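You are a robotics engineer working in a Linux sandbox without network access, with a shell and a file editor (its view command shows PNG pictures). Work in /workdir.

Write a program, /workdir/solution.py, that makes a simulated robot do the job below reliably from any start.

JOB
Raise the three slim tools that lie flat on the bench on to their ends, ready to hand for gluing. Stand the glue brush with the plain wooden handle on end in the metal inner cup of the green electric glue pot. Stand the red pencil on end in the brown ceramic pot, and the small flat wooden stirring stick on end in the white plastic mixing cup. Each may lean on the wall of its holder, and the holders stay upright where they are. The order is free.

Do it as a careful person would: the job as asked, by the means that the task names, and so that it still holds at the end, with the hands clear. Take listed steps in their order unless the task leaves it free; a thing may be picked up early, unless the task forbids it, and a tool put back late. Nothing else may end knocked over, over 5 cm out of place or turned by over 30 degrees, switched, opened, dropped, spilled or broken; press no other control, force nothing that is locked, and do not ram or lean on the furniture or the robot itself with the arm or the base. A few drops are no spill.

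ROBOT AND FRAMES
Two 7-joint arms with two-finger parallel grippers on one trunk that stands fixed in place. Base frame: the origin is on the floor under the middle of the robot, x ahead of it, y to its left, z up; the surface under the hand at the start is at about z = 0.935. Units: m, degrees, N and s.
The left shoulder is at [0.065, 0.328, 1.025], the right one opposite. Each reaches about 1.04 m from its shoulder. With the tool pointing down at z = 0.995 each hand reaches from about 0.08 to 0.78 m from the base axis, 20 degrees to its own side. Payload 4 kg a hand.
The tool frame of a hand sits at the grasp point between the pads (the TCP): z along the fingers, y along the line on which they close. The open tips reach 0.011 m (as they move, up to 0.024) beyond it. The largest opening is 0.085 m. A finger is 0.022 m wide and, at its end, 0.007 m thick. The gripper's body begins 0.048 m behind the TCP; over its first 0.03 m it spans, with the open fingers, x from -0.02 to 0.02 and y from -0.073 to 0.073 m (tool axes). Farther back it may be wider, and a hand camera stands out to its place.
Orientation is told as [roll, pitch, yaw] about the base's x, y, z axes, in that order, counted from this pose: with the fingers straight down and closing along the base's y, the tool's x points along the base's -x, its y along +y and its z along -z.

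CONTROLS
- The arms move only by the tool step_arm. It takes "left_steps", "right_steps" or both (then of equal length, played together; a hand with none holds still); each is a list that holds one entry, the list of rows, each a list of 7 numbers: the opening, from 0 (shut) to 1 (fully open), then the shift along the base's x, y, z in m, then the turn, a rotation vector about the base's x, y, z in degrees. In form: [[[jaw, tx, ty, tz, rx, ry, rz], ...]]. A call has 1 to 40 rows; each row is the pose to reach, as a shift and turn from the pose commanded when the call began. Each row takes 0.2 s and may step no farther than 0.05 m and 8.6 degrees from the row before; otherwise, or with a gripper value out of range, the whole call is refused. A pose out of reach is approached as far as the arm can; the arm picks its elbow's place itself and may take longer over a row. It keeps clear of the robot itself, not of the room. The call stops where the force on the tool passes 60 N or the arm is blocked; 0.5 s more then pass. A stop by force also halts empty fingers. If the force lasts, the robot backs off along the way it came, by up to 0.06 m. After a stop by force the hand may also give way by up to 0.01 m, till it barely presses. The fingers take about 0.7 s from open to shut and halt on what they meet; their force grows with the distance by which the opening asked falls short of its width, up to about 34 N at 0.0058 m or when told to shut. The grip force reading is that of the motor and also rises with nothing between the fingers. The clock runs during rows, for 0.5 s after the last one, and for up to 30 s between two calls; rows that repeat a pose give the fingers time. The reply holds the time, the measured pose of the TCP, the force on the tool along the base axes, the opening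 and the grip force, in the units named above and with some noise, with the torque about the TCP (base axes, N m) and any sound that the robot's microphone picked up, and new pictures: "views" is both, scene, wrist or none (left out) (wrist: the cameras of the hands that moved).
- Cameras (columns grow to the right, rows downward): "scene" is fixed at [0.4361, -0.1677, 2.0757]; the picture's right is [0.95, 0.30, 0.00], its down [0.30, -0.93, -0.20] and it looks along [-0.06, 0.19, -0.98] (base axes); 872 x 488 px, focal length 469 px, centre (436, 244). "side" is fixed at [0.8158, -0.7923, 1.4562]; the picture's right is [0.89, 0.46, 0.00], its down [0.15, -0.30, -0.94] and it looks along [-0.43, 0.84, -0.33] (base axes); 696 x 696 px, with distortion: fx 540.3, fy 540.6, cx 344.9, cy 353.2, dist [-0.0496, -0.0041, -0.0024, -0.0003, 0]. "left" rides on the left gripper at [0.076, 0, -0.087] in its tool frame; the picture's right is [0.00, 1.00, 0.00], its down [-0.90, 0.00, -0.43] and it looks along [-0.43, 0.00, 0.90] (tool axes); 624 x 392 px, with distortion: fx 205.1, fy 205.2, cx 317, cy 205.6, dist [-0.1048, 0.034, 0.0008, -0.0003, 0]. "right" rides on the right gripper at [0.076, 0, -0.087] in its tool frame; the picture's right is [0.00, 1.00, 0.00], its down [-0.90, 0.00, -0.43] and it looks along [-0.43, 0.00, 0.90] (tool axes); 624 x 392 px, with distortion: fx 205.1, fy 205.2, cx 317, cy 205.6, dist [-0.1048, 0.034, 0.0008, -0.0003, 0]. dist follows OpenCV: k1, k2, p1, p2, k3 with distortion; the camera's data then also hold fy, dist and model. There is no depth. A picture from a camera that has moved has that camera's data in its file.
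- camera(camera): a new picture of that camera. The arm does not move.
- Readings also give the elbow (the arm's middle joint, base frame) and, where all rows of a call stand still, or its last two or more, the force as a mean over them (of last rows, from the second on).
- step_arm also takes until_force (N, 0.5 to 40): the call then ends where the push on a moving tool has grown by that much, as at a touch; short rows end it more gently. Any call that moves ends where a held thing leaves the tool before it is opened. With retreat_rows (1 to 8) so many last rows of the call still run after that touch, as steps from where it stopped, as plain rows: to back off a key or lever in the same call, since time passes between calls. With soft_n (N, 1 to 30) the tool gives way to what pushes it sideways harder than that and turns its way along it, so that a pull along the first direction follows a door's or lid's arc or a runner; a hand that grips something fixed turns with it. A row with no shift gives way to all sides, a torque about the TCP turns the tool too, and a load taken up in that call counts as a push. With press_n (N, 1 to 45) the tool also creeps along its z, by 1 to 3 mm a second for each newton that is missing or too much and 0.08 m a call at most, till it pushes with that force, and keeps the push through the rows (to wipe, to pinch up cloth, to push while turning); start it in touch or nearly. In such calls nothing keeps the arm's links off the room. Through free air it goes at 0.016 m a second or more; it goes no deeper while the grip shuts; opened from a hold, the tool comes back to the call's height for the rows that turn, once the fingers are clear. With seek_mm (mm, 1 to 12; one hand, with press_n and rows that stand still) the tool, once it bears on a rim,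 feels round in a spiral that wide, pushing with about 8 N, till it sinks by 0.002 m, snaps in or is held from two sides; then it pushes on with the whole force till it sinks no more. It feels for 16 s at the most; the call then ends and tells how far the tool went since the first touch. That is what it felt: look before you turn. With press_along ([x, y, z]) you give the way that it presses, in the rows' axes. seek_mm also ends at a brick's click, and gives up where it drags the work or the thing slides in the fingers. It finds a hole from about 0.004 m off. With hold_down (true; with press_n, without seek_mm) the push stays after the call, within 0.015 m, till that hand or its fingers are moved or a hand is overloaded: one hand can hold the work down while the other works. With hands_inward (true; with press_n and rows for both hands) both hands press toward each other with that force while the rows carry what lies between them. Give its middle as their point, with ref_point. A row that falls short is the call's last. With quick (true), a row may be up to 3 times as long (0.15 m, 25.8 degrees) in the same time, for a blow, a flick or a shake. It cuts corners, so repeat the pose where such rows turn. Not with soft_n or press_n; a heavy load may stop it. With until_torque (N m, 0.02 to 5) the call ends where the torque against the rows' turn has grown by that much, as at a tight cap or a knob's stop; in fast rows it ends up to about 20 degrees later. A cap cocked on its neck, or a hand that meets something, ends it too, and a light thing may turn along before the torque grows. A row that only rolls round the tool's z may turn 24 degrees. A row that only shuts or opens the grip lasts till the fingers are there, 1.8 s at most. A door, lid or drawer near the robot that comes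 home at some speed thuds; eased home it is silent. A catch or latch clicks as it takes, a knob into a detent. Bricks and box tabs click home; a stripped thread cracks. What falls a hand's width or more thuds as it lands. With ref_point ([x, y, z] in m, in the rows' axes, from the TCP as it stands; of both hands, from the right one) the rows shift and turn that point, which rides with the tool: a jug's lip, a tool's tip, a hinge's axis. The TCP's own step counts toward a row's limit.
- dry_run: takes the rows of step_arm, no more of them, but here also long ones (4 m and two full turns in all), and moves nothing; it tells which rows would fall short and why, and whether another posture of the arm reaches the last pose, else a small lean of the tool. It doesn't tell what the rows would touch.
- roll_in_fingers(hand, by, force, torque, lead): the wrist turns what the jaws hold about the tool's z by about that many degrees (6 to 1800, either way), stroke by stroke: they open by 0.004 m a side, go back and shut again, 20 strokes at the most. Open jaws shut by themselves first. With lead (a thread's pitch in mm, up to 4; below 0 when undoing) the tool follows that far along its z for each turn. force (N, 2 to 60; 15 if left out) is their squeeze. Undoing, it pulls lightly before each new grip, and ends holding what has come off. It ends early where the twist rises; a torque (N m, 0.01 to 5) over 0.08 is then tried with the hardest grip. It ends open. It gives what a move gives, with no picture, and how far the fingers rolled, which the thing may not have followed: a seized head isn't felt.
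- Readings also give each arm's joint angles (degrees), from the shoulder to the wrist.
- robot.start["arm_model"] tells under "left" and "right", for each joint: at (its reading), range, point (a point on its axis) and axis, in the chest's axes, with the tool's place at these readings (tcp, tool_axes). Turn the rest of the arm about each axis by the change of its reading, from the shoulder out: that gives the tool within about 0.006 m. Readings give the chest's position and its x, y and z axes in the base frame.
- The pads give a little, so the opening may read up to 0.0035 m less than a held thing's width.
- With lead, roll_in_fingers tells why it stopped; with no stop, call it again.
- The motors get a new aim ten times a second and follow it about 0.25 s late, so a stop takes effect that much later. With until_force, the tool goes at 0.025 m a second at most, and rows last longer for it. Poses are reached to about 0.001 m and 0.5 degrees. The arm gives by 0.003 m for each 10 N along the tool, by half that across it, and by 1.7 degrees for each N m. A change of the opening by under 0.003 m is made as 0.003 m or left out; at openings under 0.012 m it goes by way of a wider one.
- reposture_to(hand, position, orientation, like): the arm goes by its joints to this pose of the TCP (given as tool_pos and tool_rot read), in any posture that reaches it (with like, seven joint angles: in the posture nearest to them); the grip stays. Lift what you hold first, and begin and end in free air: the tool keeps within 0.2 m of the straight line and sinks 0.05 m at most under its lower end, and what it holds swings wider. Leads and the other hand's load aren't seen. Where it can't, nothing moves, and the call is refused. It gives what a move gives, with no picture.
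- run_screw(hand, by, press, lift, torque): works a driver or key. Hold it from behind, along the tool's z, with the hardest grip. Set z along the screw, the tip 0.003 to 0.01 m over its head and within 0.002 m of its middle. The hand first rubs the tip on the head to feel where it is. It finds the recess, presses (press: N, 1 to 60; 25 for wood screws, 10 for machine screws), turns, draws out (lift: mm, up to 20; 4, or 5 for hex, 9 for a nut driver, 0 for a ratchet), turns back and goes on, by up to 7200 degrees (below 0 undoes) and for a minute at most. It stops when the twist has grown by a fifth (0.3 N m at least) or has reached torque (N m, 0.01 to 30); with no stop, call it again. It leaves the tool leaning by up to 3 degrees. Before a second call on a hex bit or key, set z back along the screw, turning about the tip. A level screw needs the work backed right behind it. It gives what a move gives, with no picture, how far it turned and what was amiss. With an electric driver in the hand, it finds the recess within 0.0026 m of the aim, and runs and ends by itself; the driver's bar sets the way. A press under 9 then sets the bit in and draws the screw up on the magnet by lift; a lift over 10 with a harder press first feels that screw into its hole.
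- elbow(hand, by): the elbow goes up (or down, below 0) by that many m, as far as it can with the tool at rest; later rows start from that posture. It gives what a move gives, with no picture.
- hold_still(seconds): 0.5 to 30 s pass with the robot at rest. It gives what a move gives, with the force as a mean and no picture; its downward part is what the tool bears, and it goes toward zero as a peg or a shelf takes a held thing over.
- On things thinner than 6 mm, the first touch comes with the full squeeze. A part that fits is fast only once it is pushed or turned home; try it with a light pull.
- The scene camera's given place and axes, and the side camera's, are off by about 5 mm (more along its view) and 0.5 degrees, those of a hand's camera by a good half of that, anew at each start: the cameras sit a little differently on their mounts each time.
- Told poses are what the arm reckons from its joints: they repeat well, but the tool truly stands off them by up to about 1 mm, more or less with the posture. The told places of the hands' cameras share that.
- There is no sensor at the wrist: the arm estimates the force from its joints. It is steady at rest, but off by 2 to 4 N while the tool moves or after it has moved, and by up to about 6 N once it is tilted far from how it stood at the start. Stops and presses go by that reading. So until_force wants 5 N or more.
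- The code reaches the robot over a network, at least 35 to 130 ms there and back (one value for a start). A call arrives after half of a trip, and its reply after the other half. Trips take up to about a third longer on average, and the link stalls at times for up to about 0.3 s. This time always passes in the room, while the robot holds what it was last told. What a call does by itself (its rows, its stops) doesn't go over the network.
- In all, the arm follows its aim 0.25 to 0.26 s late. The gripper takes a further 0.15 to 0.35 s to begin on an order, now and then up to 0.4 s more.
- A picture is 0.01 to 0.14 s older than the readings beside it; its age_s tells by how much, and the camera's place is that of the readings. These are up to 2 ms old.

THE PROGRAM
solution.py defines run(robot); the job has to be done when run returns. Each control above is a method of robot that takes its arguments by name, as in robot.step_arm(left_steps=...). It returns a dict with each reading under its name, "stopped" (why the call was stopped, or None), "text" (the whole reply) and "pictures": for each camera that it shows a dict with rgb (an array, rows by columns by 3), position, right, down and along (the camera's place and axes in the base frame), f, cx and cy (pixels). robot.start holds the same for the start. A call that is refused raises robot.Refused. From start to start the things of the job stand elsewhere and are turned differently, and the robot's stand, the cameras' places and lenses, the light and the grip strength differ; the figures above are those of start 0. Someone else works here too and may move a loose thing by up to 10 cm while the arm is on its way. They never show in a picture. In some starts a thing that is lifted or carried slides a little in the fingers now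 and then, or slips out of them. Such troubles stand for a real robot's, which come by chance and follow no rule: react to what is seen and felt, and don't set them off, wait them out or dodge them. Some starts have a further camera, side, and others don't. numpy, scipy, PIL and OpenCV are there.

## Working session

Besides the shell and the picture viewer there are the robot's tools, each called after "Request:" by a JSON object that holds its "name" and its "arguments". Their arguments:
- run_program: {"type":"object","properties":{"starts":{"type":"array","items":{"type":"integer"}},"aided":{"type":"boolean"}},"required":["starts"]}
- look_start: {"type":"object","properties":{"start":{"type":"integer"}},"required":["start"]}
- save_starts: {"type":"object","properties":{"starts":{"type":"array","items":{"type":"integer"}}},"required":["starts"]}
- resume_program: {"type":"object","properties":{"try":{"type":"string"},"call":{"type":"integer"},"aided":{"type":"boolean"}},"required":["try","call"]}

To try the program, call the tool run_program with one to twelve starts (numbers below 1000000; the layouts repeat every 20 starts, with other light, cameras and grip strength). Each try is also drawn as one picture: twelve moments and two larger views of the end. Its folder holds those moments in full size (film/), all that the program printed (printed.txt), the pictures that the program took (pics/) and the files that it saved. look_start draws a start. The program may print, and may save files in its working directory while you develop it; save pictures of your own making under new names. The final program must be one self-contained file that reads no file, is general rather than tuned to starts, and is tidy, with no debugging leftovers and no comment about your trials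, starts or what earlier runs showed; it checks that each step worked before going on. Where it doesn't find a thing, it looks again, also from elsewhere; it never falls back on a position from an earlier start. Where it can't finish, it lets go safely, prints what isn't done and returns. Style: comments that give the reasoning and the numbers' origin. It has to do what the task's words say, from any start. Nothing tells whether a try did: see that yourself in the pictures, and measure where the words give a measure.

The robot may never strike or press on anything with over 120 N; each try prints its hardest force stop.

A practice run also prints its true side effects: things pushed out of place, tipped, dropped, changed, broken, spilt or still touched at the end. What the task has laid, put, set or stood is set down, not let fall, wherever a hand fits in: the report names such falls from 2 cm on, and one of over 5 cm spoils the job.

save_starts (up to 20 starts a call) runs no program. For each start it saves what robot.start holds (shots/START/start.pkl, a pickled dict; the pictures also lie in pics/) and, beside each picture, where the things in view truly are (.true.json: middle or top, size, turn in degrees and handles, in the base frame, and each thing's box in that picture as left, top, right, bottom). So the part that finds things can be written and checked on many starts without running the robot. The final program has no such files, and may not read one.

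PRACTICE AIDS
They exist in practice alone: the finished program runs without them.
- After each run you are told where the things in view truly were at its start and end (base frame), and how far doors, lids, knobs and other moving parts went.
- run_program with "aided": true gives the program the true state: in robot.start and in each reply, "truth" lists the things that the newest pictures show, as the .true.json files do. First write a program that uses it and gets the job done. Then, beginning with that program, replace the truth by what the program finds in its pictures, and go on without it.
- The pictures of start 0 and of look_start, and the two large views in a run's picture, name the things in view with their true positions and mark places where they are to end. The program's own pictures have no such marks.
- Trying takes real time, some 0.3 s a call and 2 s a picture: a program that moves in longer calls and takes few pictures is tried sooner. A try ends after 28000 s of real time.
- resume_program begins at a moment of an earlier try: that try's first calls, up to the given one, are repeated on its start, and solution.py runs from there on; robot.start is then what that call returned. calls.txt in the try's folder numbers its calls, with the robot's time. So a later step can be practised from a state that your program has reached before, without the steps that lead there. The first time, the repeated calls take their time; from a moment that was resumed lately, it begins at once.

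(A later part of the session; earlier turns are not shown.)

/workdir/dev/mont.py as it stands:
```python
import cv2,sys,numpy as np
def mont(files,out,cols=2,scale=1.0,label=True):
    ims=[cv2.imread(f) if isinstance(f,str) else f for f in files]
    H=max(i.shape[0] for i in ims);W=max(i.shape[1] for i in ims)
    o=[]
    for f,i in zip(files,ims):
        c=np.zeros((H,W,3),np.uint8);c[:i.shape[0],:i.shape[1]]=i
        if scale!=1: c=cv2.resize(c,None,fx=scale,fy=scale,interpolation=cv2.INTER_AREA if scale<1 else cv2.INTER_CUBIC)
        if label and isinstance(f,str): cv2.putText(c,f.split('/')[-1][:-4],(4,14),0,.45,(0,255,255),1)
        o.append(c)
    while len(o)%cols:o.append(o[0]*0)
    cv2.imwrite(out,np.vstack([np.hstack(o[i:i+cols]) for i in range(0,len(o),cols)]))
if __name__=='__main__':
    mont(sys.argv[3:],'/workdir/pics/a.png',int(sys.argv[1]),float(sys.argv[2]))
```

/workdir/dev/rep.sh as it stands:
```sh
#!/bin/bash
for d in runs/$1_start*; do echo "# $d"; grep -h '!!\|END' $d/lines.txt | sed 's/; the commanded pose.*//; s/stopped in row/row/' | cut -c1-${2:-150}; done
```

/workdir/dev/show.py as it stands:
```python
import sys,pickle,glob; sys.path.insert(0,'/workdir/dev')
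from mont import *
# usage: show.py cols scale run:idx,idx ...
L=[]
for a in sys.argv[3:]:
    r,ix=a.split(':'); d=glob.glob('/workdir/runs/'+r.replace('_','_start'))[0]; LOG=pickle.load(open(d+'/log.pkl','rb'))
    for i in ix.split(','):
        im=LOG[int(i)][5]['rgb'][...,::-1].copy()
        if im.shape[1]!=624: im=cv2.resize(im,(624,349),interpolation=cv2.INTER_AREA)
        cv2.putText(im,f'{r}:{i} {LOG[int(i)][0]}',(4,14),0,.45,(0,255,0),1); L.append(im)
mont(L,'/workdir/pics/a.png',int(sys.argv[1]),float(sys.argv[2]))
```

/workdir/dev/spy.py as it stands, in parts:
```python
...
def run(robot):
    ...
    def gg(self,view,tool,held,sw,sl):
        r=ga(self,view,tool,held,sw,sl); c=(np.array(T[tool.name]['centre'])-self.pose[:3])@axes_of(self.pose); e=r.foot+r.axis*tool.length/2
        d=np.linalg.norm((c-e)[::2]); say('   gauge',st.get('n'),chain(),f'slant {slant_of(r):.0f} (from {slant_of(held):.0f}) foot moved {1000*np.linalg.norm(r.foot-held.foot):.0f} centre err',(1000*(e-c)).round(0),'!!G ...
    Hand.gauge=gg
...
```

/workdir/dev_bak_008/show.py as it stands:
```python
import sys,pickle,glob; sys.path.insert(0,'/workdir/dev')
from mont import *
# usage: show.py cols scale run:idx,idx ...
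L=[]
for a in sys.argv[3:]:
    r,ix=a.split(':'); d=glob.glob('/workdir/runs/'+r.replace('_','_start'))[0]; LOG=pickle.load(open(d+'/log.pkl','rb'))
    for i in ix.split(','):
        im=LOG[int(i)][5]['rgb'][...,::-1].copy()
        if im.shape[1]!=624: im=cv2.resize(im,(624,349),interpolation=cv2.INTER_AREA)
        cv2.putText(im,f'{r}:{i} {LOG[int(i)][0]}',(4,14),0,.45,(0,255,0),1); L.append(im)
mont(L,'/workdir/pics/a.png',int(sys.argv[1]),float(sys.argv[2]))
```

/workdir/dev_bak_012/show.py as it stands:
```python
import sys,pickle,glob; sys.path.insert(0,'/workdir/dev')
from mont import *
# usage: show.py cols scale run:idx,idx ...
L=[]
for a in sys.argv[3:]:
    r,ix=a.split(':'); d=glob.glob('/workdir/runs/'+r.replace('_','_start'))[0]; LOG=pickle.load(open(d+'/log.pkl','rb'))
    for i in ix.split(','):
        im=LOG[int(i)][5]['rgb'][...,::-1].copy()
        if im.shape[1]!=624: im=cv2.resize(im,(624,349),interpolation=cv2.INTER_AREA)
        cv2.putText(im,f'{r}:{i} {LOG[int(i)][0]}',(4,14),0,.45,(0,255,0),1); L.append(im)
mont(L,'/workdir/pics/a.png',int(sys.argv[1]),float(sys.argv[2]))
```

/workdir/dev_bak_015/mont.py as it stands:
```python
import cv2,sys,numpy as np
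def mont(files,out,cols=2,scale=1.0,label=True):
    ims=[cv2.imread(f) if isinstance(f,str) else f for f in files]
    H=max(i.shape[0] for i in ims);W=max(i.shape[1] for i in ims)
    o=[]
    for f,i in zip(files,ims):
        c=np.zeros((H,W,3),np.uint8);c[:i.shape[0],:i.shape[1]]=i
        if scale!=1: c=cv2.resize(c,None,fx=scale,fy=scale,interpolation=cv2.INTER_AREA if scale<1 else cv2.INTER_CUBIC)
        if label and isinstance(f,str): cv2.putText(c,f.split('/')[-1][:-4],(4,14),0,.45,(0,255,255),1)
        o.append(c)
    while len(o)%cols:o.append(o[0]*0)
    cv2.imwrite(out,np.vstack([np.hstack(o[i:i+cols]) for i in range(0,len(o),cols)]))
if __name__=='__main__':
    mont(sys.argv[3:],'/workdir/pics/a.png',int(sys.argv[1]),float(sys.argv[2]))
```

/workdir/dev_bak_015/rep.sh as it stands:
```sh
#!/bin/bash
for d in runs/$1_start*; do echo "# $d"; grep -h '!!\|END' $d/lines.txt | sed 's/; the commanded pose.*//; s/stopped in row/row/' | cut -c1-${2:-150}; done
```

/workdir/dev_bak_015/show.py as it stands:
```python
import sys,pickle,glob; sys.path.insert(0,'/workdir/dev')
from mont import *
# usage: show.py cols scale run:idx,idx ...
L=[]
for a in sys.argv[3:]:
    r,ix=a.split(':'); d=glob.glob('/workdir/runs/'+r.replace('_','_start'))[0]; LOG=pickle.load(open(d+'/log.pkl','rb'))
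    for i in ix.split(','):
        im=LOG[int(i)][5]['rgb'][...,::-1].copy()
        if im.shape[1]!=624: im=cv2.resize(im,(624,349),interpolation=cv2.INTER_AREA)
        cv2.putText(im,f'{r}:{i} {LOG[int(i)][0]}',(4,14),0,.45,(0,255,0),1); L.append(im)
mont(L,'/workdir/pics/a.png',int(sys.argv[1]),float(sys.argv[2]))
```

Request:
{"name": "run_program", "arguments": {"starts": [36,32,38,39,40,41], "aided": true}}

```text
start 36: the program ran to its end; ended at 370 s after 180 calls; force stops 0; side effects: none; picture: runs/016_start36/film.png
truly, at the start (base frame, m): glue brush middle [0.25, 0.233, 0.943], turned -90.0 degrees; glue pot liner middle [0.675, 0.15, 1.056], turned -90.0 degrees; stirring stick middle [0.239, -0.063, 0.938], turned -178.0 degrees; mixing cup middle [0.363, 0.014, 0.978], turned -58.0 degrees; pencil middle [0.26, -0.228, 0.939], turned 73.0 degrees; brush jar middle [0.382, -0.219, 0.977], turned -104.0 degrees; kitchen scale tare button middle [0.484, 0.425, 0.954], slid to -0.0 (shut 0.0, open 0.002); white keytop middle [0.55, -0.335, 0.956], turned -90.0 degrees; white keytop middle [0.55, -0.37, 0.956], turned -90.0 degrees; white keytop middle [0.55, -0.3, 0.956], turned -90.0 degrees; white keytop middle [0.55, -0.405, 0.956], turned -90.0 degrees; white keytop middle [0.55, -0.44, 0.956], turned -90.0 degrees; white keytop middle [0.55, -0.475, 0.956], turned -90.0 degrees; keytop rack middle [0.547, -0.44, 0.95], turned -90.0 degrees; white keytop middle [0.55, -0.51, 0.956], turned -90.0 degrees; kitchen scale middle [0.57, 0.48, 0.944], turned -90.0 degrees
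truly, at the end (base frame, m): glue brush middle [0.633, 0.149, 1.087], turned 153.0 degrees; glue pot liner middle [0.675, 0.15, 1.056], turned -90.0 degrees; stirring stick middle [0.365, 0.037, 1.006], turned 83.0 degrees; mixing cup middle [0.362, 0.016, 0.978], turned -60.0 degrees; pencil middle [0.385, -0.238, 1.015], turned -86.0 degrees; brush jar middle [0.382, -0.219, 0.977], turned -104.0 degrees; kitchen scale tare button middle [0.484, 0.425, 0.954], slid to -0.0 (shut 0.0, open 0.002); white keytop middle [0.55, -0.475, 0.956], turned -90.0 degrees; white keytop middle [0.55, -0.44, 0.956], turned -90.0 degrees; white keytop middle [0.55, -0.51, 0.956], turned -90.0 degrees; white keytop middle [0.55, -0.405, 0.956], turned -90.0 degrees; white keytop middle [0.55, -0.545, 0.956], turned -90.0 degrees; white keytop middle [0.55, -0.37, 0.956], turned -90.0 degrees; white keytop middle [0.55, -0.58, 0.956], turned -90.0 degrees; white keytop middle [0.55, -0.335, 0.956], turned -90.0 degrees; keytop rack middle [0.547, -0.44, 0.95], turned -90.0 degrees
truly, parts that move: kitchen scale tare button slides from 0 (shut) to 2 (open) mm: -0 at the start, -0 to -0 on the way, -0 at the end; dial turns from 0 (shut) to 355 (open) degrees: 0 at the start, 0 to 0 on the way, 0 at the end; glue pot switch turns from -14 (shut) to 14 (open) degrees: -14 at the start, -14 to -14 on the way, -14 at the end; jacket thermometer needle turns from 0 (shut) to 270 (open) degrees: 0 at the start, 0 to 0 on the way, 0 at the end; ink pad lid turns from 0 (shut) to 165 (open) degrees: -0 at the start, -0 to -0 on the way, -0 at the end

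start 32: the program ran to its end; ended at 712 s after 388 calls; force stops 0; side effects: none; picture: runs/016_start32/film.png
truly, at the start (base frame, m): glue brush middle [0.35, 0.233, 0.943], turned -90.0 degrees; glue pot liner middle [0.775, 0.15, 1.056], turned -90.0 degrees; stirring stick middle [0.341, -0.009, 0.938], turned -43.0 degrees; mixing cup middle [0.4, 0.127, 0.978], turned -137.0 degrees; pencil middle [0.392, -0.404, 0.939], turned 24.0 degrees; brush jar middle [0.501, -0.313, 0.977], turned 153.0 degrees; kitchen scale tare button middle [0.584, 0.425, 0.954], slid to -0.0 (shut 0.0, open 0.002); white keytop middle [0.65, -0.335, 0.956], turned -90.0 degrees; white keytop middle [0.65, -0.37, 0.956], turned -90.0 degrees; white keytop middle [0.65, -0.3, 0.956], turned -90.0 degrees; white keytop middle [0.65, -0.405, 0.956], turned -90.0 degrees; white keytop middle [0.65, -0.44, 0.956], turned -90.0 degrees; white keytop middle [0.65, -0.475, 0.956], turned -90.0 degrees; keytop rack middle [0.647, -0.44, 0.95], turned -90.0 degrees; white keytop middle [0.65, -0.51, 0.956], turned -90.0 degrees; white keytop middle [0.65, -0.545, 0.956], turned -90.0 degrees
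truly, at the end (base frame, m): glue brush middle [0.334, 0.48, 0.943], turned -10.0 degrees; glue pot liner middle [0.775, 0.15, 1.056], turned -90.0 degrees; stirring stick middle [0.397, 0.107, 1.006], turned 81.0 degrees; mixing cup middle [0.4, 0.128, 0.978], turned -137.0 degrees; pencil middle [0.487, -0.325, 1.015], turned 46.0 degrees; brush jar middle [0.501, -0.313, 0.977], turned 153.0 degrees; kitchen scale tare button middle [0.584, 0.425, 0.954], slid to -0.0 (shut 0.0, open 0.002); polishing rag middle [0.412, 0.745, 0.938], its own corners [[0.301, 0.832, 0.938], [0.328, 0.635, 0.941], [0.523, 0.661, 0.939], [0.499, 0.855, 0.938]], 100% lying open; white keytop middle [0.65, -0.475, 0.956], turned -90.0 degrees; white keytop middle [0.65, -0.44, 0.956], turned -90.0 degrees; white keytop middle [0.65, -0.51, 0.956], turned -90.0 degrees; white keytop middle [0.65, -0.405, 0.956], turned -90.0 degrees; white keytop middle [0.65, -0.545, 0.956], turned -90.0 degrees; white keytop middle [0.65, -0.37, 0.956], turned -90.0 degrees; white keytop middle [0.65, -0.58, 0.956], turned -90.0 degrees; white keytop middle [0.65, -0.335, 0.956], turned -90.0 degrees
truly, parts that move: kitchen scale tare button slides from 0 (shut) to 2 (open) mm: -0 at the start, -0 to -0 on the way, -0 at the end; glue pot switch turns from -14 (shut) to 14 (open) degrees: -14 at the start, -14 to -14 on the way, -14 at the end; dial turns from 0 (shut) to 355 (open) degrees: 0 at the start, 0 to 0 on the way, 0 at the end; jacket thermometer needle turns from 0 (shut) to 270 (open) degrees: 0 at the start, 0 to 0 on the way, 0 at the end

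start 38: the program ran to its end; ended at 688 s after 335 calls; force stops 0; side effects: none; picture: runs/016_start38/film.png
truly, at the start (base frame, m): glue brush middle [0.35, 0.183, 0.943], turned -90.0 degrees; glue pot liner middle [0.775, 0.1, 1.056], turned -90.0 degrees; stirring stick middle [0.333, 0.085, 0.938], turned -148.0 degrees; mixing cup middle [0.483, -0.051, 0.978], turned 179.0 degrees; pencil middle [0.403, -0.159, 0.939], turned -162.0 degrees; brush jar middle [0.463, -0.306, 0.977], turned -88.0 degrees; kitchen scale tare button middle [0.584, 0.375, 0.954], slid to -0.0 (shut 0.0, open 0.002); white keytop middle [0.65, -0.35, 0.956], turned -90.0 degrees; white keytop middle [0.65, -0.385, 0.956], turned -90.0 degrees; white keytop middle [0.65, -0.42, 0.956], turned -90.0 degrees; white keytop middle [0.65, -0.455, 0.956], turned -90.0 degrees; white keytop middle [0.65, -0.49, 0.956], turned -90.0 degrees; white keytop middle [0.65, -0.525, 0.956], turned -90.0 degrees; kitchen scale middle [0.67, 0.43, 0.944], turned -90.0 degrees; keytop rack middle [0.647, -0.49, 0.95], turned -90.0 degrees; key lead middle [0.682, -0.262, 0.944], turned -90.0 degrees
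truly, at the end (base frame, m): glue brush middle [0.751, 0.104, 1.065], turned 103.0 degrees; glue pot liner middle [0.775, 0.1, 1.056], turned -90.0 degrees; stirring stick middle [0.482, -0.019, 1.018], turned 89.0 degrees; mixing cup middle [0.483, -0.051, 0.978], turned 179.0 degrees; pencil middle [0.453, -0.326, 1.025], turned -125.0 degrees; brush jar middle [0.463, -0.306, 0.977], turned -88.0 degrees; polishing rag middle [0.412, 0.695, 0.938], its own corners [[0.301, 0.782, 0.938], [0.328, 0.585, 0.941], [0.523, 0.611, 0.939], [0.499, 0.805, 0.938]], 100% lying open; kitchen scale tare button middle [0.584, 0.375, 0.954], slid to -0.0 (shut 0.0, open 0.002); white keytop middle [0.65, -0.455, 0.956], turned -90.0 degrees; white keytop middle [0.65, -0.49, 0.956], turned -90.0 degrees; white keytop middle [0.65, -0.42, 0.956], turned -90.0 degrees; white keytop middle [0.65, -0.525, 0.956], turned -90.0 degrees; white keytop middle [0.65, -0.385, 0.956], turned -90.0 degrees; white keytop middle [0.65, -0.56, 0.956], turned -90.0 degrees; white keytop middle [0.65, -0.35, 0.956], turned -90.0 degrees; sanding block middle [0.6, 0.63, 0.95], turned -10.0 degrees
truly, parts that move: kitchen scale tare button slides from 0 (shut) to 2 (open) mm: -0 at the start, -0 to -0 on the way, -0 at the end; dial turns from 0 (shut) to 355 (open) degrees: 0 at the start, 0 to 0 on the way, 0 at the end; glue pot switch turns from -14 (shut) to 14 (open) degrees: -14 at the start, -14 to -14 on the way, -14 at the end; jacket thermometer needle turns from 0 (shut) to 270 (open) degrees: 0 at the start, 0 to 0 on the way, 0 at the end; liner thermometer needle turns from 0 (shut) to 270 (open) degrees: 0 at the start, 0 to 0 on the way, 0 at the end

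start 39: the program ran to its end; ended at 351 s after 171 calls; force stops 0; side effects: none; picture: runs/016_start39/film.png
truly, at the start (base frame, m): glue brush middle [0.35, 0.233, 0.943], turned -90.0 degrees; glue pot liner middle [0.775, 0.15, 1.056], turned -90.0 degrees; stirring stick middle [0.45, -0.08, 0.938], turned -80.0 degrees; mixing cup middle [0.429, 0.089, 0.978], turned -65.0 degrees; pencil middle [0.448, -0.353, 0.939], turned 124.0 degrees; brush jar middle [0.479, -0.219, 0.977], turned -66.0 degrees; kitchen scale tare button middle [0.584, 0.425, 0.954], slid to -0.0 (shut 0.0, open 0.002); white keytop middle [0.65, -0.335, 0.956], turned -90.0 degrees; white keytop middle [0.65, -0.37, 0.956], turned -90.0 degrees; white keytop middle [0.65, -0.3, 0.956], turned -90.0 degrees; white keytop middle [0.65, -0.405, 0.956], turned -90.0 degrees; white keytop middle [0.65, -0.44, 0.956], turned -90.0 degrees; white keytop middle [0.65, -0.475, 0.956], turned -90.0 degrees; keytop rack middle [0.647, -0.44, 0.95], turned -90.0 degrees; white keytop middle [0.65, -0.51, 0.956], turned -90.0 degrees; white keytop middle [0.65, -0.545, 0.956], turned -90.0 degrees
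truly, at the end (base frame, m): glue brush middle [0.743, 0.177, 1.088], turned 6.0 degrees; glue pot liner middle [0.775, 0.15, 1.056], turned -90.0 degrees; stirring stick middle [0.422, 0.12, 1.019], turned -77.0 degrees; mixing cup middle [0.429, 0.089, 0.978], turned -65.0 degrees; pencil middle [0.469, -0.239, 1.025], turned -114.0 degrees; brush jar middle [0.479, -0.219, 0.977], turned -66.0 degrees; kitchen scale tare button middle [0.584, 0.425, 0.954], slid to -0.0 (shut 0.0, open 0.002); polishing rag middle [0.412, 0.745, 0.938], its own corners [[0.301, 0.832, 0.938], [0.328, 0.635, 0.941], [0.523, 0.661, 0.939], [0.499, 0.855, 0.938]], 100% lying open; white keytop middle [0.65, -0.475, 0.956], turned -90.0 degrees; white keytop middle [0.65, -0.44, 0.956], turned -90.0 degrees; white keytop middle [0.65, -0.51, 0.956], turned -90.0 degrees; white keytop middle [0.65, -0.405, 0.956], turned -90.0 degrees; white keytop middle [0.65, -0.545, 0.956], turned -90.0 degrees; white keytop middle [0.65, -0.37, 0.956], turned -90.0 degrees; white keytop middle [0.65, -0.58, 0.956], turned -90.0 degrees; white keytop middle [0.65, -0.335, 0.956], turned -90.0 degrees
truly, parts that move: kitchen scale tare button slides from 0 (shut) to 2 (open) mm: -0 at the start, -0 to -0 on the way, -0 at the end; dial turns from 0 (shut) to 355 (open) degrees: 0 at the start, 0 to 0 on the way, 0 at the end; glue pot switch turns from -14 (shut) to 14 (open) degrees: -14 at the start, -14 to -14 on the way, -14 at the end; liner thermometer needle turns from 0 (shut) to 270 (open) degrees: 0 at the start, 0 to 0 on the way, 0 at the end; jacket thermometer needle turns from 0 (shut) to 270 (open) degrees: 0 at the start, 0 to 0 on the way, 0 at the end

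start 40: the program ran to its end; ended at 582 s after 314 calls; force stops 0; side effects: none; picture: runs/016_start40/film.png
truly, at the start (base frame, m): glue brush middle [0.35, 0.233, 0.943], turned -90.0 degrees; glue pot liner middle [0.775, 0.15, 1.056], turned -90.0 degrees; stirring stick middle [0.369, 0.15, 0.938], turned -177.0 degrees; mixing cup middle [0.439, 0.02, 0.978], turned -39.0 degrees; pencil middle [0.393, -0.207, 0.939], turned 33.0 degrees; brush jar middle [0.423, -0.325, 0.977], turned 175.0 degrees; kitchen scale tare button middle [0.584, 0.425, 0.954], slid to -0.0 (shut 0.0, open 0.002); white keytop middle [0.65, -0.335, 0.956], turned -90.0 degrees; white keytop middle [0.65, -0.37, 0.956], turned -90.0 degrees; white keytop middle [0.65, -0.3, 0.956], turned -90.0 degrees; white keytop middle [0.65, -0.405, 0.956], turned -90.0 degrees; white keytop middle [0.65, -0.44, 0.956], turned -90.0 degrees; white keytop middle [0.65, -0.475, 0.956], turned -90.0 degrees; keytop rack middle [0.647, -0.44, 0.95], turned -90.0 degrees; white keytop middle [0.65, -0.51, 0.956], turned -90.0 degrees; white keytop middle [0.65, -0.545, 0.956], turned -90.0 degrees
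truly, at the end (base frame, m): glue brush middle [0.734, 0.16, 1.088], turned 99.0 degrees; glue pot liner middle [0.775, 0.15, 1.056], turned -90.0 degrees; stirring stick middle [0.434, 0.04, 1.006], turned 103.0 degrees; mixing cup middle [0.439, 0.019, 0.978], turned -39.0 degrees; pencil middle [0.412, -0.344, 1.024], turned -131.0 degrees; brush jar middle [0.423, -0.325, 0.977], turned 175.0 degrees; kitchen scale tare button middle [0.584, 0.425, 0.954], slid to -0.0 (shut 0.0, open 0.002); polishing rag middle [0.412, 0.745, 0.938], its own corners [[0.301, 0.832, 0.938], [0.328, 0.635, 0.941], [0.523, 0.661, 0.939], [0.499, 0.855, 0.938]], 100% lying open; white keytop middle [0.65, -0.475, 0.956], turned -90.0 degrees; white keytop middle [0.65, -0.44, 0.956], turned -90.0 degrees; white keytop middle [0.65, -0.51, 0.956], turned -90.0 degrees; white keytop middle [0.65, -0.405, 0.956], turned -90.0 degrees; white keytop middle [0.65, -0.545, 0.956], turned -90.0 degrees; white keytop middle [0.65, -0.37, 0.956], turned -90.0 degrees; white keytop middle [0.65, -0.58, 0.956], turned -90.0 degrees; white keytop middle [0.65, -0.335, 0.956], turned -90.0 degrees
truly, parts that move: kitchen scale tare button slides from 0 (shut) to 2 (open) mm: -0 at the start, -0 to -0 on the way, -0 at the end; dial turns from 0 (shut) to 355 (open) degrees: 0 at the start, 0 to 0 on the way, 0 at the end; glue pot switch turns from -14 (shut) to 14 (open) degrees: -14 at the start, -14 to -14 on the way, -14 at the end; jacket thermometer needle turns from 0 (shut) to 270 (open) degrees: 0 at the start, 0 to 0 on the way, 0 at the end; liner thermometer needle turns from 0 (shut) to 270 (open) degrees: 0 at the start, 0 to 0 on the way, 0 at the end

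start 41: the program ran to its end; ended at 208 s after 111 calls; force stops 0; side effects: none; picture: runs/016_start41/film.png
truly, at the start (base frame, m): glue brush middle [0.3, 0.233, 0.943], turned -90.0 degrees; glue pot liner middle [0.725, 0.15, 1.056], turned -90.0 degrees; stirring stick middle [0.339, -0.058, 0.938], turned -154.0 degrees; mixing cup middle [0.266, 0.103, 0.978], turned 83.0 degrees; pencil middle [0.262, -0.362, 0.939], turned 68.0 degrees; brush jar middle [0.28, -0.206, 0.977], turned -3.0 degrees; kitchen scale tare button middle [0.534, 0.425, 0.954], slid to -0.0 (shut 0.0, open 0.002); white keytop middle [0.6, -0.335, 0.956], turned -90.0 degrees; white keytop middle [0.6, -0.37, 0.956], turned -90.0 degrees; white keytop middle [0.6, -0.3, 0.956], turned -90.0 degrees; white keytop middle [0.6, -0.405, 0.956], turned -90.0 degrees; white keytop middle [0.6, -0.44, 0.956], turned -90.0 degrees; white keytop middle [0.6, -0.475, 0.956], turned -90.0 degrees; keytop rack middle [0.597, -0.44, 0.95], turned -90.0 degrees; white keytop middle [0.6, -0.51, 0.956], turned -90.0 degrees; white keytop middle [0.6, -0.545, 0.956], turned -90.0 degrees
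truly, at the end (base frame, m): glue brush middle [0.693, 0.177, 1.088], turned 42.0 degrees; glue pot liner middle [0.725, 0.15, 1.056], turned -90.0 degrees; stirring stick middle [0.277, 0.085, 1.006], turned -57.0 degrees; mixing cup middle [0.266, 0.103, 0.978], turned 83.0 degrees; pencil middle [0.279, -0.228, 1.025], turned -100.0 degrees; brush jar middle [0.28, -0.206, 0.977], turned -3.0 degrees; kitchen scale tare button middle [0.534, 0.425, 0.954], slid to -0.0 (shut 0.0, open 0.002); white keytop middle [0.6, -0.475, 0.956], turned -90.0 degrees; white keytop middle [0.6, -0.44, 0.956], turned -90.0 degrees; white keytop middle [0.6, -0.51, 0.956], turned -90.0 degrees; white keytop middle [0.6, -0.405, 0.956], turned -90.0 degrees; white keytop middle [0.6, -0.545, 0.956], turned -90.0 degrees; white keytop middle [0.6, -0.37, 0.956], turned -90.0 degrees; polishing rag middle [0.362, 0.745, 0.938], its own corners [[0.251, 0.832, 0.938], [0.278, 0.635, 0.941], [0.473, 0.661, 0.939], [0.449, 0.855, 0.938]], 100% lying open; white keytop middle [0.6, -0.58, 0.956], turned -90.0 degrees; white keytop middle [0.6, -0.335, 0.956], turned -90.0 degrees
truly, parts that move: kitchen scale tare button slides from 0 (shut) to 2 (open) mm: -0 at the start, -0 to -0 on the way, -0 at the end; dial turns from 0 (shut) to 355 (open) degrees: 0 at the start, 0 to 0 on the way, 0 at the end; glue pot switch turns from -14 (shut) to 14 (open) degrees: -14 at the start, -14 to -14 on the way, -14 at the end; liner thermometer needle turns from 0 (shut) to 270 (open) degrees: 0 at the start, 0 to 0 on the way, 0 at the end; jacket thermometer needle turns from 0 (shut) to 270 (open) degrees: 0 at the start, 0 to 0 on the way, 0 at the end
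```

```bash
cd /workdir; bash dev/rep.sh 016 | grep -v 'FALSE\|X forced' | sed 's/(row.*//; s/centre err/e/' | cut -c1-130 | awk '/^#/{n=0} {n++; if(n<=22 || /END/) print}'
```

```text
# runs/016_start32
  46.3 !!X tilt glue brush 15.0 by 10 slide 0.0
  55.1    gauge 7 fetch/lift/lift slant 27 (from 15) foot moved 30 e [ 7. -0.  3.] !!SAG
  63.0    gauge 8 stand/bring/bring slant 28 (from 15) foot moved 33 e [6. 0. 1.] !!SAG
  70.7 !!STOP  row 30 (left hand): the held thing left the tool
 103.1 !!X tilt stirring stick 15.0 by 18 slide 0.008
 112.5    gauge 13 fetch/lift/lift slant 16 (from 15) foot moved 2 e [ -4.   1. -19.] !!GAUGE
 116.5    gauge 14 stand/bring/bring slant 31 (from 15) foot moved 32 e [ -7.   1. -10.] !!GAUGE
 118.7    gauge 15 stand/bring/bring slant 31 (from 15) foot moved 32 e [ -7.   1. -11.] !!GAUGE
 156.9 !!X tilt pencil 15.0 by 18 slide 0.008
 166.6    gauge 20 fetch/lift/lift slant 29 (from 15) foot moved 30 e [-3. -1. -9.] !!GAUGE
 175.1    gauge 21 stand/bring/bring slant 30 (from 15) foot moved 32 e [-2. -0. -9.] !!GAUGE
 177.0    gauge 23 stand slant 30 (from 15) foot moved 32 e [-3. -0. -9.] !!GAUGE
 182.9 !!STOP stand row 25 (right hand): the force on the tool changed by as much as was asked
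 265.8 !!X tilt glue brush 30.0 by 18 slide 0.008
 275.3    gauge 45 fetch/lift/lift slant 48 (from 30) foot moved 46 e [ 5. -0.  0.] !!SAG
 282.5    gauge 46 stand/bring/bring slant 49 (from 30) foot moved 49 e [ 5.  1. -3.] !!SAG
 283.9    gauge 48 stand slant 51 (from 30) foot moved 56 e [7. 0. 3.] !!SAG
 286.0    gauge 49 stand/bring/bring slant 50 (from 30) foot moved 52 e [ 5.  1. -1.] !!SAG
 287.3    gauge 51 stand slant 44 (from 30) foot moved 35 e [  3.   0. -12.] !!GAUGE
 289.4    gauge 52 stand/bring/bring slant 49 (from 30) foot moved 49 e [ 6.  0. -2.] !!SAG
 290.8    gauge 53 stand/bring/bring slant 49 (from 30) foot moved 49 e [ 6.  1. -3.] !!SAG
 710.0 END cpu 95 [('glue brush', 90), ('stirring stick', 125), ('pencil', 114)]
# runs/016_start36
  54.1 !!TOOL SHIFT glue brush [0.25, 0.233, 0.943] [0.284, 0.181, 0.943] -90.0 -88.0
  72.8 !!X tilt glue brush 30.0 by 0 slide 0.008
  81.2    gauge 10 fetch/lift/lift slant 30 (from 30) foot moved 8 e [ 5. -1.  3.] !!SAG
 133.9 !!X tilt stirring stick 15.0 by 0 slide 0.0
 146.6    gauge 23 stand/bring/bring slant 20 (from 15) foot moved 12 e [ 3.  1. -1.] !!SAG
 148.2    gauge 24 stand/bring/bring slant 20 (from 15) foot moved 12 e [ 3. -0. -1.] !!SAG
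 150.5    gauge 26 stand slant 20 (from 15) foot moved 12 e [ 1.  0. -1.] !!SAG
 264.6 !!PRINT Setback with the pencil: it can't be gripped.
 329.2 !!X tilt pencil 0.0 by 18 slide 0.008
 339.0    gauge 58 fetch/lift/lift slant 16 (from 0) foot moved 41 e [-7.  1. -8.] !!GAUGE
 344.5    gauge 59 stand/bring/bring slant 14 (from 0) foot moved 36 e [ -8.   1. -10.] !!GAUGE
 347.0    gauge 61 stand slant 14 (from 0) foot moved 35 e [ -8.   1. -10.] !!GAUGE
 352.9 !!STOP stand row 25 (right hand): the force on the tool changed by as much as was asked
 365.6 END cpu 51 [('glue brush', 14), ('stirring stick', 125), ('pencil', 118)]
# runs/016_start38
  45.7 !!TOOL SHIFT glue brush [0.35, 0.183, 0.943] [0.42, 0.192, 0.943] -90.0 -90.0
  80.8 !!X tilt glue brush 30.0 by 0 slide 0.008
  89.1    gauge 10 fetch/lift/lift slant 30 (from 30) foot moved 9 e [8. 2. 5.] !!GAUGE
 184.5    gauge 24 fetch/pinch slant 15 (from 15) foot moved 2 e [343. -86.  92.] !!GAUGE
 184.5 !!X tilt stirring stick 15.0 by 10 slide 0.0
 192.8 !!TOOL SHIFT glue brush [0.337, 0.475, 0.943] [0.346, 0.468, 0.943] -12.0 -12.0
 192.8 !!STOP fetch/lift/lift row 7 (left hand): the held thing left the tool
 192.8 !!PRINT Setback with the stirring stick: the left hand didn't arrive 
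 230.9 !!X tilt pencil 15.0 by 18 slide 0.0
 239.6 !!STOP fetch/lift/lift row 5 (right hand): the held thing left the tool
 239.6 !!PRINT Setback with the pencil: the right hand didn't arrive 
 300.2    gauge 37 fetch/pinch slant 15 (from 15) foot moved 0 e [ 256. -309.   67.] !!GAUGE
 300.2 !!X tilt glue brush 15.0 by 10 slide 0.0
 309.4    gauge 38 fetch/lift/lift slant 13 (from 15) foot moved 9 e [ 248. -342.   -8.] !!GAUGE
 315.0    gauge 39 stand/bring/bring slant 25 (from 15) foot moved 25 e [-369. -457.  -26.] !!GAUGE
 316.7    gauge 40 stand/bring/bring slant 27 (from 15) foot moved 30 e [-367. -459.  -26.] !!GAUGE
 319.0    gauge 42 stand slant 18 (from 15) foot moved 16 e [-329. -462.  193.] !!GAUGE
 321.3    gauge 43 stand/bring/bring slant 26 (from 15) foot moved 27 e [-366. -462.  -26.] !!GAUGE
 322.9    gauge 44 stand/bring/bring slant 25 (from 15) foot moved 25 e [-367. -462.  -26.] !!GAUGE
 325.2    gauge 46 stand slant 18 (from 15) foot moved 15 e [-333. -464.  187.] !!GAUGE
 327.6    gauge 47 stand/bring/bring slant 26 (from 15) foot moved 27 e [-369. -461.  -23.] !!GAUGE
 684.0 END cpu 79 [('glue brush', 43), ('stirring stick', 101), ('pencil', 95)]
# runs/016_start39
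  52.4 !!X tilt glue brush 15.0 by 10 slide 0.0
  61.7    gauge 7 fetch/lift/lift slant 25 (from 15) foot moved 25 e [ 4. -0.  0.] !!SAG
  69.6    gauge 8 stand/bring/bring slant 27 (from 15) foot moved 30 e [ 4.  1. -1.] !!SAG
  71.8    gauge 10 stand slant 24 (from 15) foot moved 22 e [ 2.  1. -4.] !!SAG
 110.5 !!X tilt stirring stick 15.0 by 0 slide 0.0
 117.4 !!STOP fetch/lift/lift row 5 (left hand): the held thing left the tool
 117.4 !!PRINT Setback with the stirring stick: the left hand didn't arrive 
 156.3 !!X tilt pencil 0.0 by 10 slide 0.0
 165.1    gauge 23 fetch/lift/lift slant 9 (from 0) foot moved 20 e [-4. -0. -3.] !!SAG
 170.9    gauge 24 stand/bring/bring slant 7 (from 0) foot moved 15 e [-5. -0. -5.] !!SAG
 215.4 !!X tilt stirring stick 15.0 by 0 slide 0.008
 230.2    gauge 31 stand/bring/bring slant 15 (from 15) foot moved 10 e [ 2. -0.  1.] !!SAG
 232.5    gauge 32 stand/bring/bring slant 15 (from 15) foot moved 10 e [2. 0. 0.] !!SAG
 234.9    gauge 34 stand slant 13 (from 15) foot moved 8 e [-0. -0. -1.] !!SAG
 274.3 !!X tilt pencil 30.0 by 10 slide 0.0
 282.6 !!TOOL SHIFT pencil [0.373, -0.468, 0.939] [0.375, -0.453, 0.939] 84.0 84.0
 282.6 !!STOP fetch/lift/lift row 8 (right hand): the held thing left the tool
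 282.6 !!PRINT Setback with the pencil: the right hand didn't arrive 
 309.3 !!X tilt pencil 30.0 by 10 slide 0.0
 318.1    gauge 49 fetch/lift/lift slant 29 (from 30) foot moved 5 e [ 8. -0. -4.] !!GAUGE
 322.0    gauge 50 stand/bring/bring slant 41 (from 30) foot moved 22 e [ 0. -0. -2.] !!SAG
 351.3 END cpu 41 [('glue brush', 11), ('stirring stick', 98), ('pencil', 95)]
# runs/016_start40
  52.5 !!X tilt glue brush 15.0 by 10 slide 0.008
  61.6    gauge 7 fetch/lift/lift slant 27 (from 15) foot moved 33 e [ 4. -1.  1.] !!SAG
  70.2    gauge 8 stand/bring/bring slant 25 (from 15) foot moved 27 e [ 3.  1. -1.] !!SAG
 113.2 !!X tilt stirring stick 30.0 by 10 slide 0.0
 122.3    gauge 13 fetch/lift/lift slant 36 (from 30) foot moved 11 e [-1. -1. -7.] !!SAG
 129.4    gauge 14 stand/bring/bring slant 37 (from 30) foot moved 13 e [-1.  0. -7.] !!SAG
 131.1    gauge 16 stand slant 37 (from 30) foot moved 13 e [-2.  0. -8.] !!SAG
 172.0 !!X tilt pencil 0.0 by 10 slide 0.008
 180.7    gauge 27 fetch/lift/lift slant 0 (from 0) foot moved 0 e [ -7.   1. -13.] !!GAUGE
 184.1    gauge 28 stand/bring/bring slant 0 (from 0) foot moved 0 e [ -7.   1. -14.] !!GAUGE
 269.4 !!TOOL SHIFT glue brush [0.337, 0.477, 0.943] [0.342, 0.409, 0.943] -11.0 -8.0
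 288.2 !!X tilt glue brush 30.0 by 18 slide 0.0
 297.7    gauge 50 fetch/lift/lift slant 48 (from 30) foot moved 54 e [ 5. -1.  1.] !!SAG
 304.4    gauge 51 stand/bring/bring slant 33 (from 30) foot moved 19 e [28.  1. -4.] !!GAUGE
 305.9    gauge 52 stand/bring/bring slant 32 (from 30) foot moved 15 e [27.  1. -6.] !!GAUGE
 307.8    gauge 54 stand slant 45 (from 30) foot moved 45 e [ 5.  1. -0.] !!SAG
 310.0    gauge 55 stand/bring/bring slant 33 (from 30) foot moved 19 e [28.  0. -2.] !!GAUGE
 311.4    gauge 56 stand/bring/bring slant 32 (from 30) foot moved 16 e [27.  1. -5.] !!GAUGE
 313.3    gauge 58 stand slant 28 (from 30) foot moved 8 e [ 21.   2. -15.] !!GAUGE
 315.4    gauge 59 stand/bring/bring slant 44 (from 30) foot moved 42 e [ 5.  1. -2.] !!SAG
 317.0    gauge 60 stand/bring/bring slant 33 (from 30) foot moved 19 e [28.  0. -3.] !!GAUGE
 578.1 END cpu 74 [('glue brush', 11), ('stirring stick', 125), ('pencil', 101)]
# runs/016_start41
  50.2 !!X tilt glue brush 15.0 by 0 slide 0.0
 101.2 !!X tilt stirring stick 15.0 by 18 slide 0.008
 111.3    gauge 19 fetch/lift/lift slant 14 (from 15) foot moved 6 e [  8.   0. -19.] !!GAUGE
 116.0    gauge 20 stand/bring/bring slant 29 (from 15) foot moved 31 e [-3.  0. -9.] !!GAUGE
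 118.4    gauge 22 stand/bring/bring slant 29 (from 15) foot moved 31 e [-3.  1. -9.] !!GAUGE
 120.9    gauge 24 stand/bring/bring slant 29 (from 15) foot moved 31 e [ -3.   1. -10.] !!GAUGE
 123.2    gauge 26 stand/bring/bring slant 29 (from 15) foot moved 31 e [-3.  1. -9.] !!GAUGE
 125.2    gauge 28 stand slant 29 (from 15) foot moved 31 e [-3.  0. -9.] !!GAUGE
 164.9 !!X tilt pencil 0.0 by 10 slide 0.0
 174.1    gauge 37 fetch/lift/lift slant 13 (from 0) foot moved 33 e [-0.  0.  0.] !!SAG
 179.2    gauge 38 stand/bring/bring slant 14 (from 0) foot moved 36 e [0. 1. 2.] !!SAG
 181.6    gauge 40 stand slant 13 (from 0) foot moved 33 e [-0.  1.  1.] !!SAG
 207.9 END cpu 25 [('glue brush', 12), ('stirring stick', 125), ('pencil', 93)]
```

```bash
cd /workdir; sed -n '/== pencil/,/Setback with the pencil/p' runs/016_start36/lines.txt | grep -v 'mixing cup\|brown pot\|stirring\|glue' | cut -c1-170 | head -24; echo; awk '$1>100 && $1<301' runs/016_start38/lines.txt | grep 'brush\|stick' | grep -v standing | cut -c1-130 | head -50; python dev/show.py 3 0.9 016_40:51,54 016_32:13 016_41:19 016_38:24,37
```

```text
 163.7 == pencil
 172.1  reposture survey/make_way left [75.0, -28.0, 61.0, 85.0, 26.0, 108.0, -135.0]
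 172.1    match 31 survey/overview/find pencil 0.55 [  0.256  -0.238 254.423] err 11
 180.5  plan pencil right (False, 15, 0.06) [-100.0, -9.0, -136.0, 98.0, 3.0, 87.0, -142.0] [('left', 13, np.float64(25.2)), ('right', 90, np.float64(7.8))]
 180.5    match 32 fetch/scan/find pencil 0.98 [  0.259  -0.226 253.249] err 3
 186.7    match 33 fetch/still_there pencil 0.96 [  0.258  -0.227 252.973] err 3
 191.2    match 34 fetch/scan/find pencil 0.98 [  0.259  -0.226 253.49 ] err 3
 196.8  plan pencil right (False, 15, 0.06) [-100.0, -8.0, -136.0, 99.0, 4.0, 87.0, -143.0] [('left', 13, np.float64(23.9)), ('right', 93, np.float64(7.3))]
 196.8    match 35 fetch/scan/find pencil 0.98 [  0.258  -0.226 253.314] err 3
 203.2    match 36 fetch/still_there pencil 0.96 [  0.258  -0.227 252.934] err 3
 207.7    match 37 fetch/scan/find pencil 0.97 [  0.258  -0.226 252.911] err 2
 212.3  plan pencil right (False, 15, 0.06) [-101.0, -8.0, -137.0, 99.0, 4.0, 87.0, -144.0] [('left', 14, np.float64(24.6)), ('right', 93, np.float64(8.2))]
 212.3    match 38 fetch/scan/find pencil 0.98 [  0.259  -0.226 252.92 ] err 2
 218.5    match 39 fetch/still_there pencil 0.96 [  0.258  -0.227 252.929] err 3
 222.9    match 40 fetch/scan/find pencil 0.98 [  0.258  -0.226 252.927] err 3
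 228.1  plan pencil right (False, 15, 0.06) [-101.0, -8.0, -138.0, 99.0, 4.0, 87.0, -144.0] [('left', 14, np.float64(24.7)), ('right', 93, np.float64(7.2))]
 228.1    match 41 fetch/scan/find pencil 0.97 [  0.258  -0.227 252.96 ] err 2
 234.3    match 42 fetch/still_there pencil 0.96 [  0.258  -0.227 253.099] err 2
 238.8    match 43 fetch/scan/find pencil 0.98 [  0.258  -0.227 253.1  ] err 2
 250.5  reposture fetch/hover right [-105.0, 28.0, -119.0, 85.0, 26.0, 108.0, -45.0]
 254.3  plan pencil right (False, 15, 0.032) [-116.0, -3.0, -153.0, 103.0, 7.0, 87.0, -145.0] [('left', 14, np.float64(24.3)), ('right', 94, np.float64(7.2))]
 254.3    match 44 fetch/scan/find pencil 0.97 [  0.259  -0.227 253.467] err 2
 260.2    match 45 fetch/still_there pencil 0.96 [  0.258  -0.226 253.466] err 2
 264.6    match 46 fetch/scan/find pencil 0.98 [  0.259  -0.226 253.373] err 2

 113.9 == stirring stick
 120.5    match 12 survey/overview/find glue brush 0.58 [ 0.31   0.067 31.94 ] err 409
 120.5    match 12 survey/overview/find stirring stick 0.90 [ 0.338  0.084 33.421] err 5
 129.5  plan stirring stick left (True, 30, 0.034) [74.0, 11.0, 2.0, 99.0, 29.0, 80.0, -112.0] [('left', 61, np.float64(8.3)), ('r
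 129.5    match 13 fetch/scan/find glue brush 0.63 [ 0.306  0.065 34.832] err 413 !!FALSE
 129.5    match 13 fetch/scan/find stirring stick 0.47 [ 0.401  0.124 28.161] err 79
 132.9    match 14 fetch/locate/scan/find glue brush 0.60 [ 0.305  0.065 34.187] err 413
 132.9    match 14 fetch/locate/scan/find stirring stick 0.41 [ 0.403  0.124 28.024] err 80
 135.3    match 15 fetch/locate/scan/find glue brush 0.52 [ 0.277  0.051 28.629] err 428
 135.3    match 15 fetch/locate/scan/find stirring stick 0.61 [ 0.325  0.424 76.997] err 339
 141.6    match 16 fetch/locate/scan/find glue brush 0.42 [ 0.303  0.068 33.593] err 409
 141.6    match 16 fetch/locate/scan/find stirring stick 0.46 [ 0.395  0.133 36.083] err 78
 144.9    match 17 fetch/locate/scan/find stirring stick 0.25 [  0.525  -0.283 125.871] err 415
 150.8    match 18 fetch/locate/scan/find stirring stick 0.24 [ 0.268 -0.597 40.342] err 685
 153.6    match 19 fetch/locate/scan/find glue brush 0.34 [ 0.245  0.02  30.127] err 464
 153.6    match 19 fetch/locate/scan/find stirring stick 0.24 [ 0.269 -0.347 39.894] err 436
 164.1    match 20 fetch/locate/scan/find glue brush 0.47 [  0.37    0.106 212.533] err 371
 164.1    match 20 fetch/locate/scan/find stirring stick 0.52 [ 0.404  0.129 36.056] err 83
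 169.4    match 21 fetch/locate/scan/find stirring stick 0.72 [ 0.333  0.457 76.642] err 372 !!FALSE
 173.9  plan stirring stick left (True, 15, 0.034) [33.0, -10.0, 30.0, 114.0, 21.0, 74.0, -86.0] [('left', 48, np.float64(5.4)), (
 173.9    match 22 fetch/scan/find stirring stick 0.96 [ 0.33   0.449 76.667] err 364 !!FALSE
 179.7    match 23 fetch/still_there stirring stick 0.98 [ 0.331  0.449 76.92 ] err 364 !!FALSE
 184.5 !!X tilt stirring stick 15.0 by 10 slide 0.0
 192.8 !!TOOL SHIFT glue brush [0.337, 0.475, 0.943] [0.346, 0.468, 0.943] -12.0 -12.0
 192.8 !!PRINT Setback with the stirring stick: the left hand didn't arrive (stopped in row 7 (left hand): the held thing left the
 202.6    match 25 survey/overview/find glue brush 0.57 [ 0.309  0.068 29.232] err 402
 202.6    match 25 survey/overview/find stirring stick 0.45 [ 0.402  0.128 36.596] err 81
 219.9    match 26 fetch/scan/find glue brush 0.45 [  0.374   0.108 212.207] err 361
 219.9    match 26 fetch/scan/find stirring stick 0.30 [ 0.316 -0.312  5.115] err 397
 248.3 == glue brush
 248.3    match 30 survey/overview/find glue brush 0.57 [ 0.309  0.068 28.863] err 401
 248.3    match 30 survey/overview/find stirring stick 0.46 [ 0.403  0.124 28.054] err 80
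 255.1    match 31 lies/find glue brush 0.59 [ 0.297  0.062 33.906] err 409
 273.9  plan glue brush left (False, 15, 0.055) [-18.0, 27.0, -69.0, 89.0, 10.0, 83.0, 95.0] [('left', 25, np.float64(17.0)), ('ri
 273.9    match 32 fetch/scan/find glue brush 0.63 [ 0.298  0.063 34.539] err 408 !!FALSE
 273.9    match 32 fetch/scan/find stirring stick 0.51 [ 0.394  0.124 35.686] err 72
 280.1    match 33 fetch/still_there glue brush 0.62 [ 0.282  0.055 28.837] err 418
 284.7    match 34 fetch/scan/find glue brush 0.63 [ 0.301  0.064 29.902] err 407 !!FALSE
 284.7    match 34 fetch/scan/find stirring stick 0.49 [ 0.395  0.125 35.681] err 74
 289.1  plan glue brush left (False, 15, 0.04) [-15.0, 28.0, -70.0, 88.0, 11.0, 84.0, 96.0] [('left', 25, np.float64(8.8)), ('righ
 289.1    match 35 fetch/scan/find glue brush 0.63 [ 0.299  0.063 29.584] err 408 !!FALSE
 289.1    match 35 fetch/scan/find stirring stick 0.51 [ 0.396  0.121 28.116] err 73
 294.7    match 36 fetch/still_there glue brush 0.56 [ 0.27   0.048 28.902] err 427
 300.2 !!X tilt glue brush 15.0 by 10 slide 0.0
```

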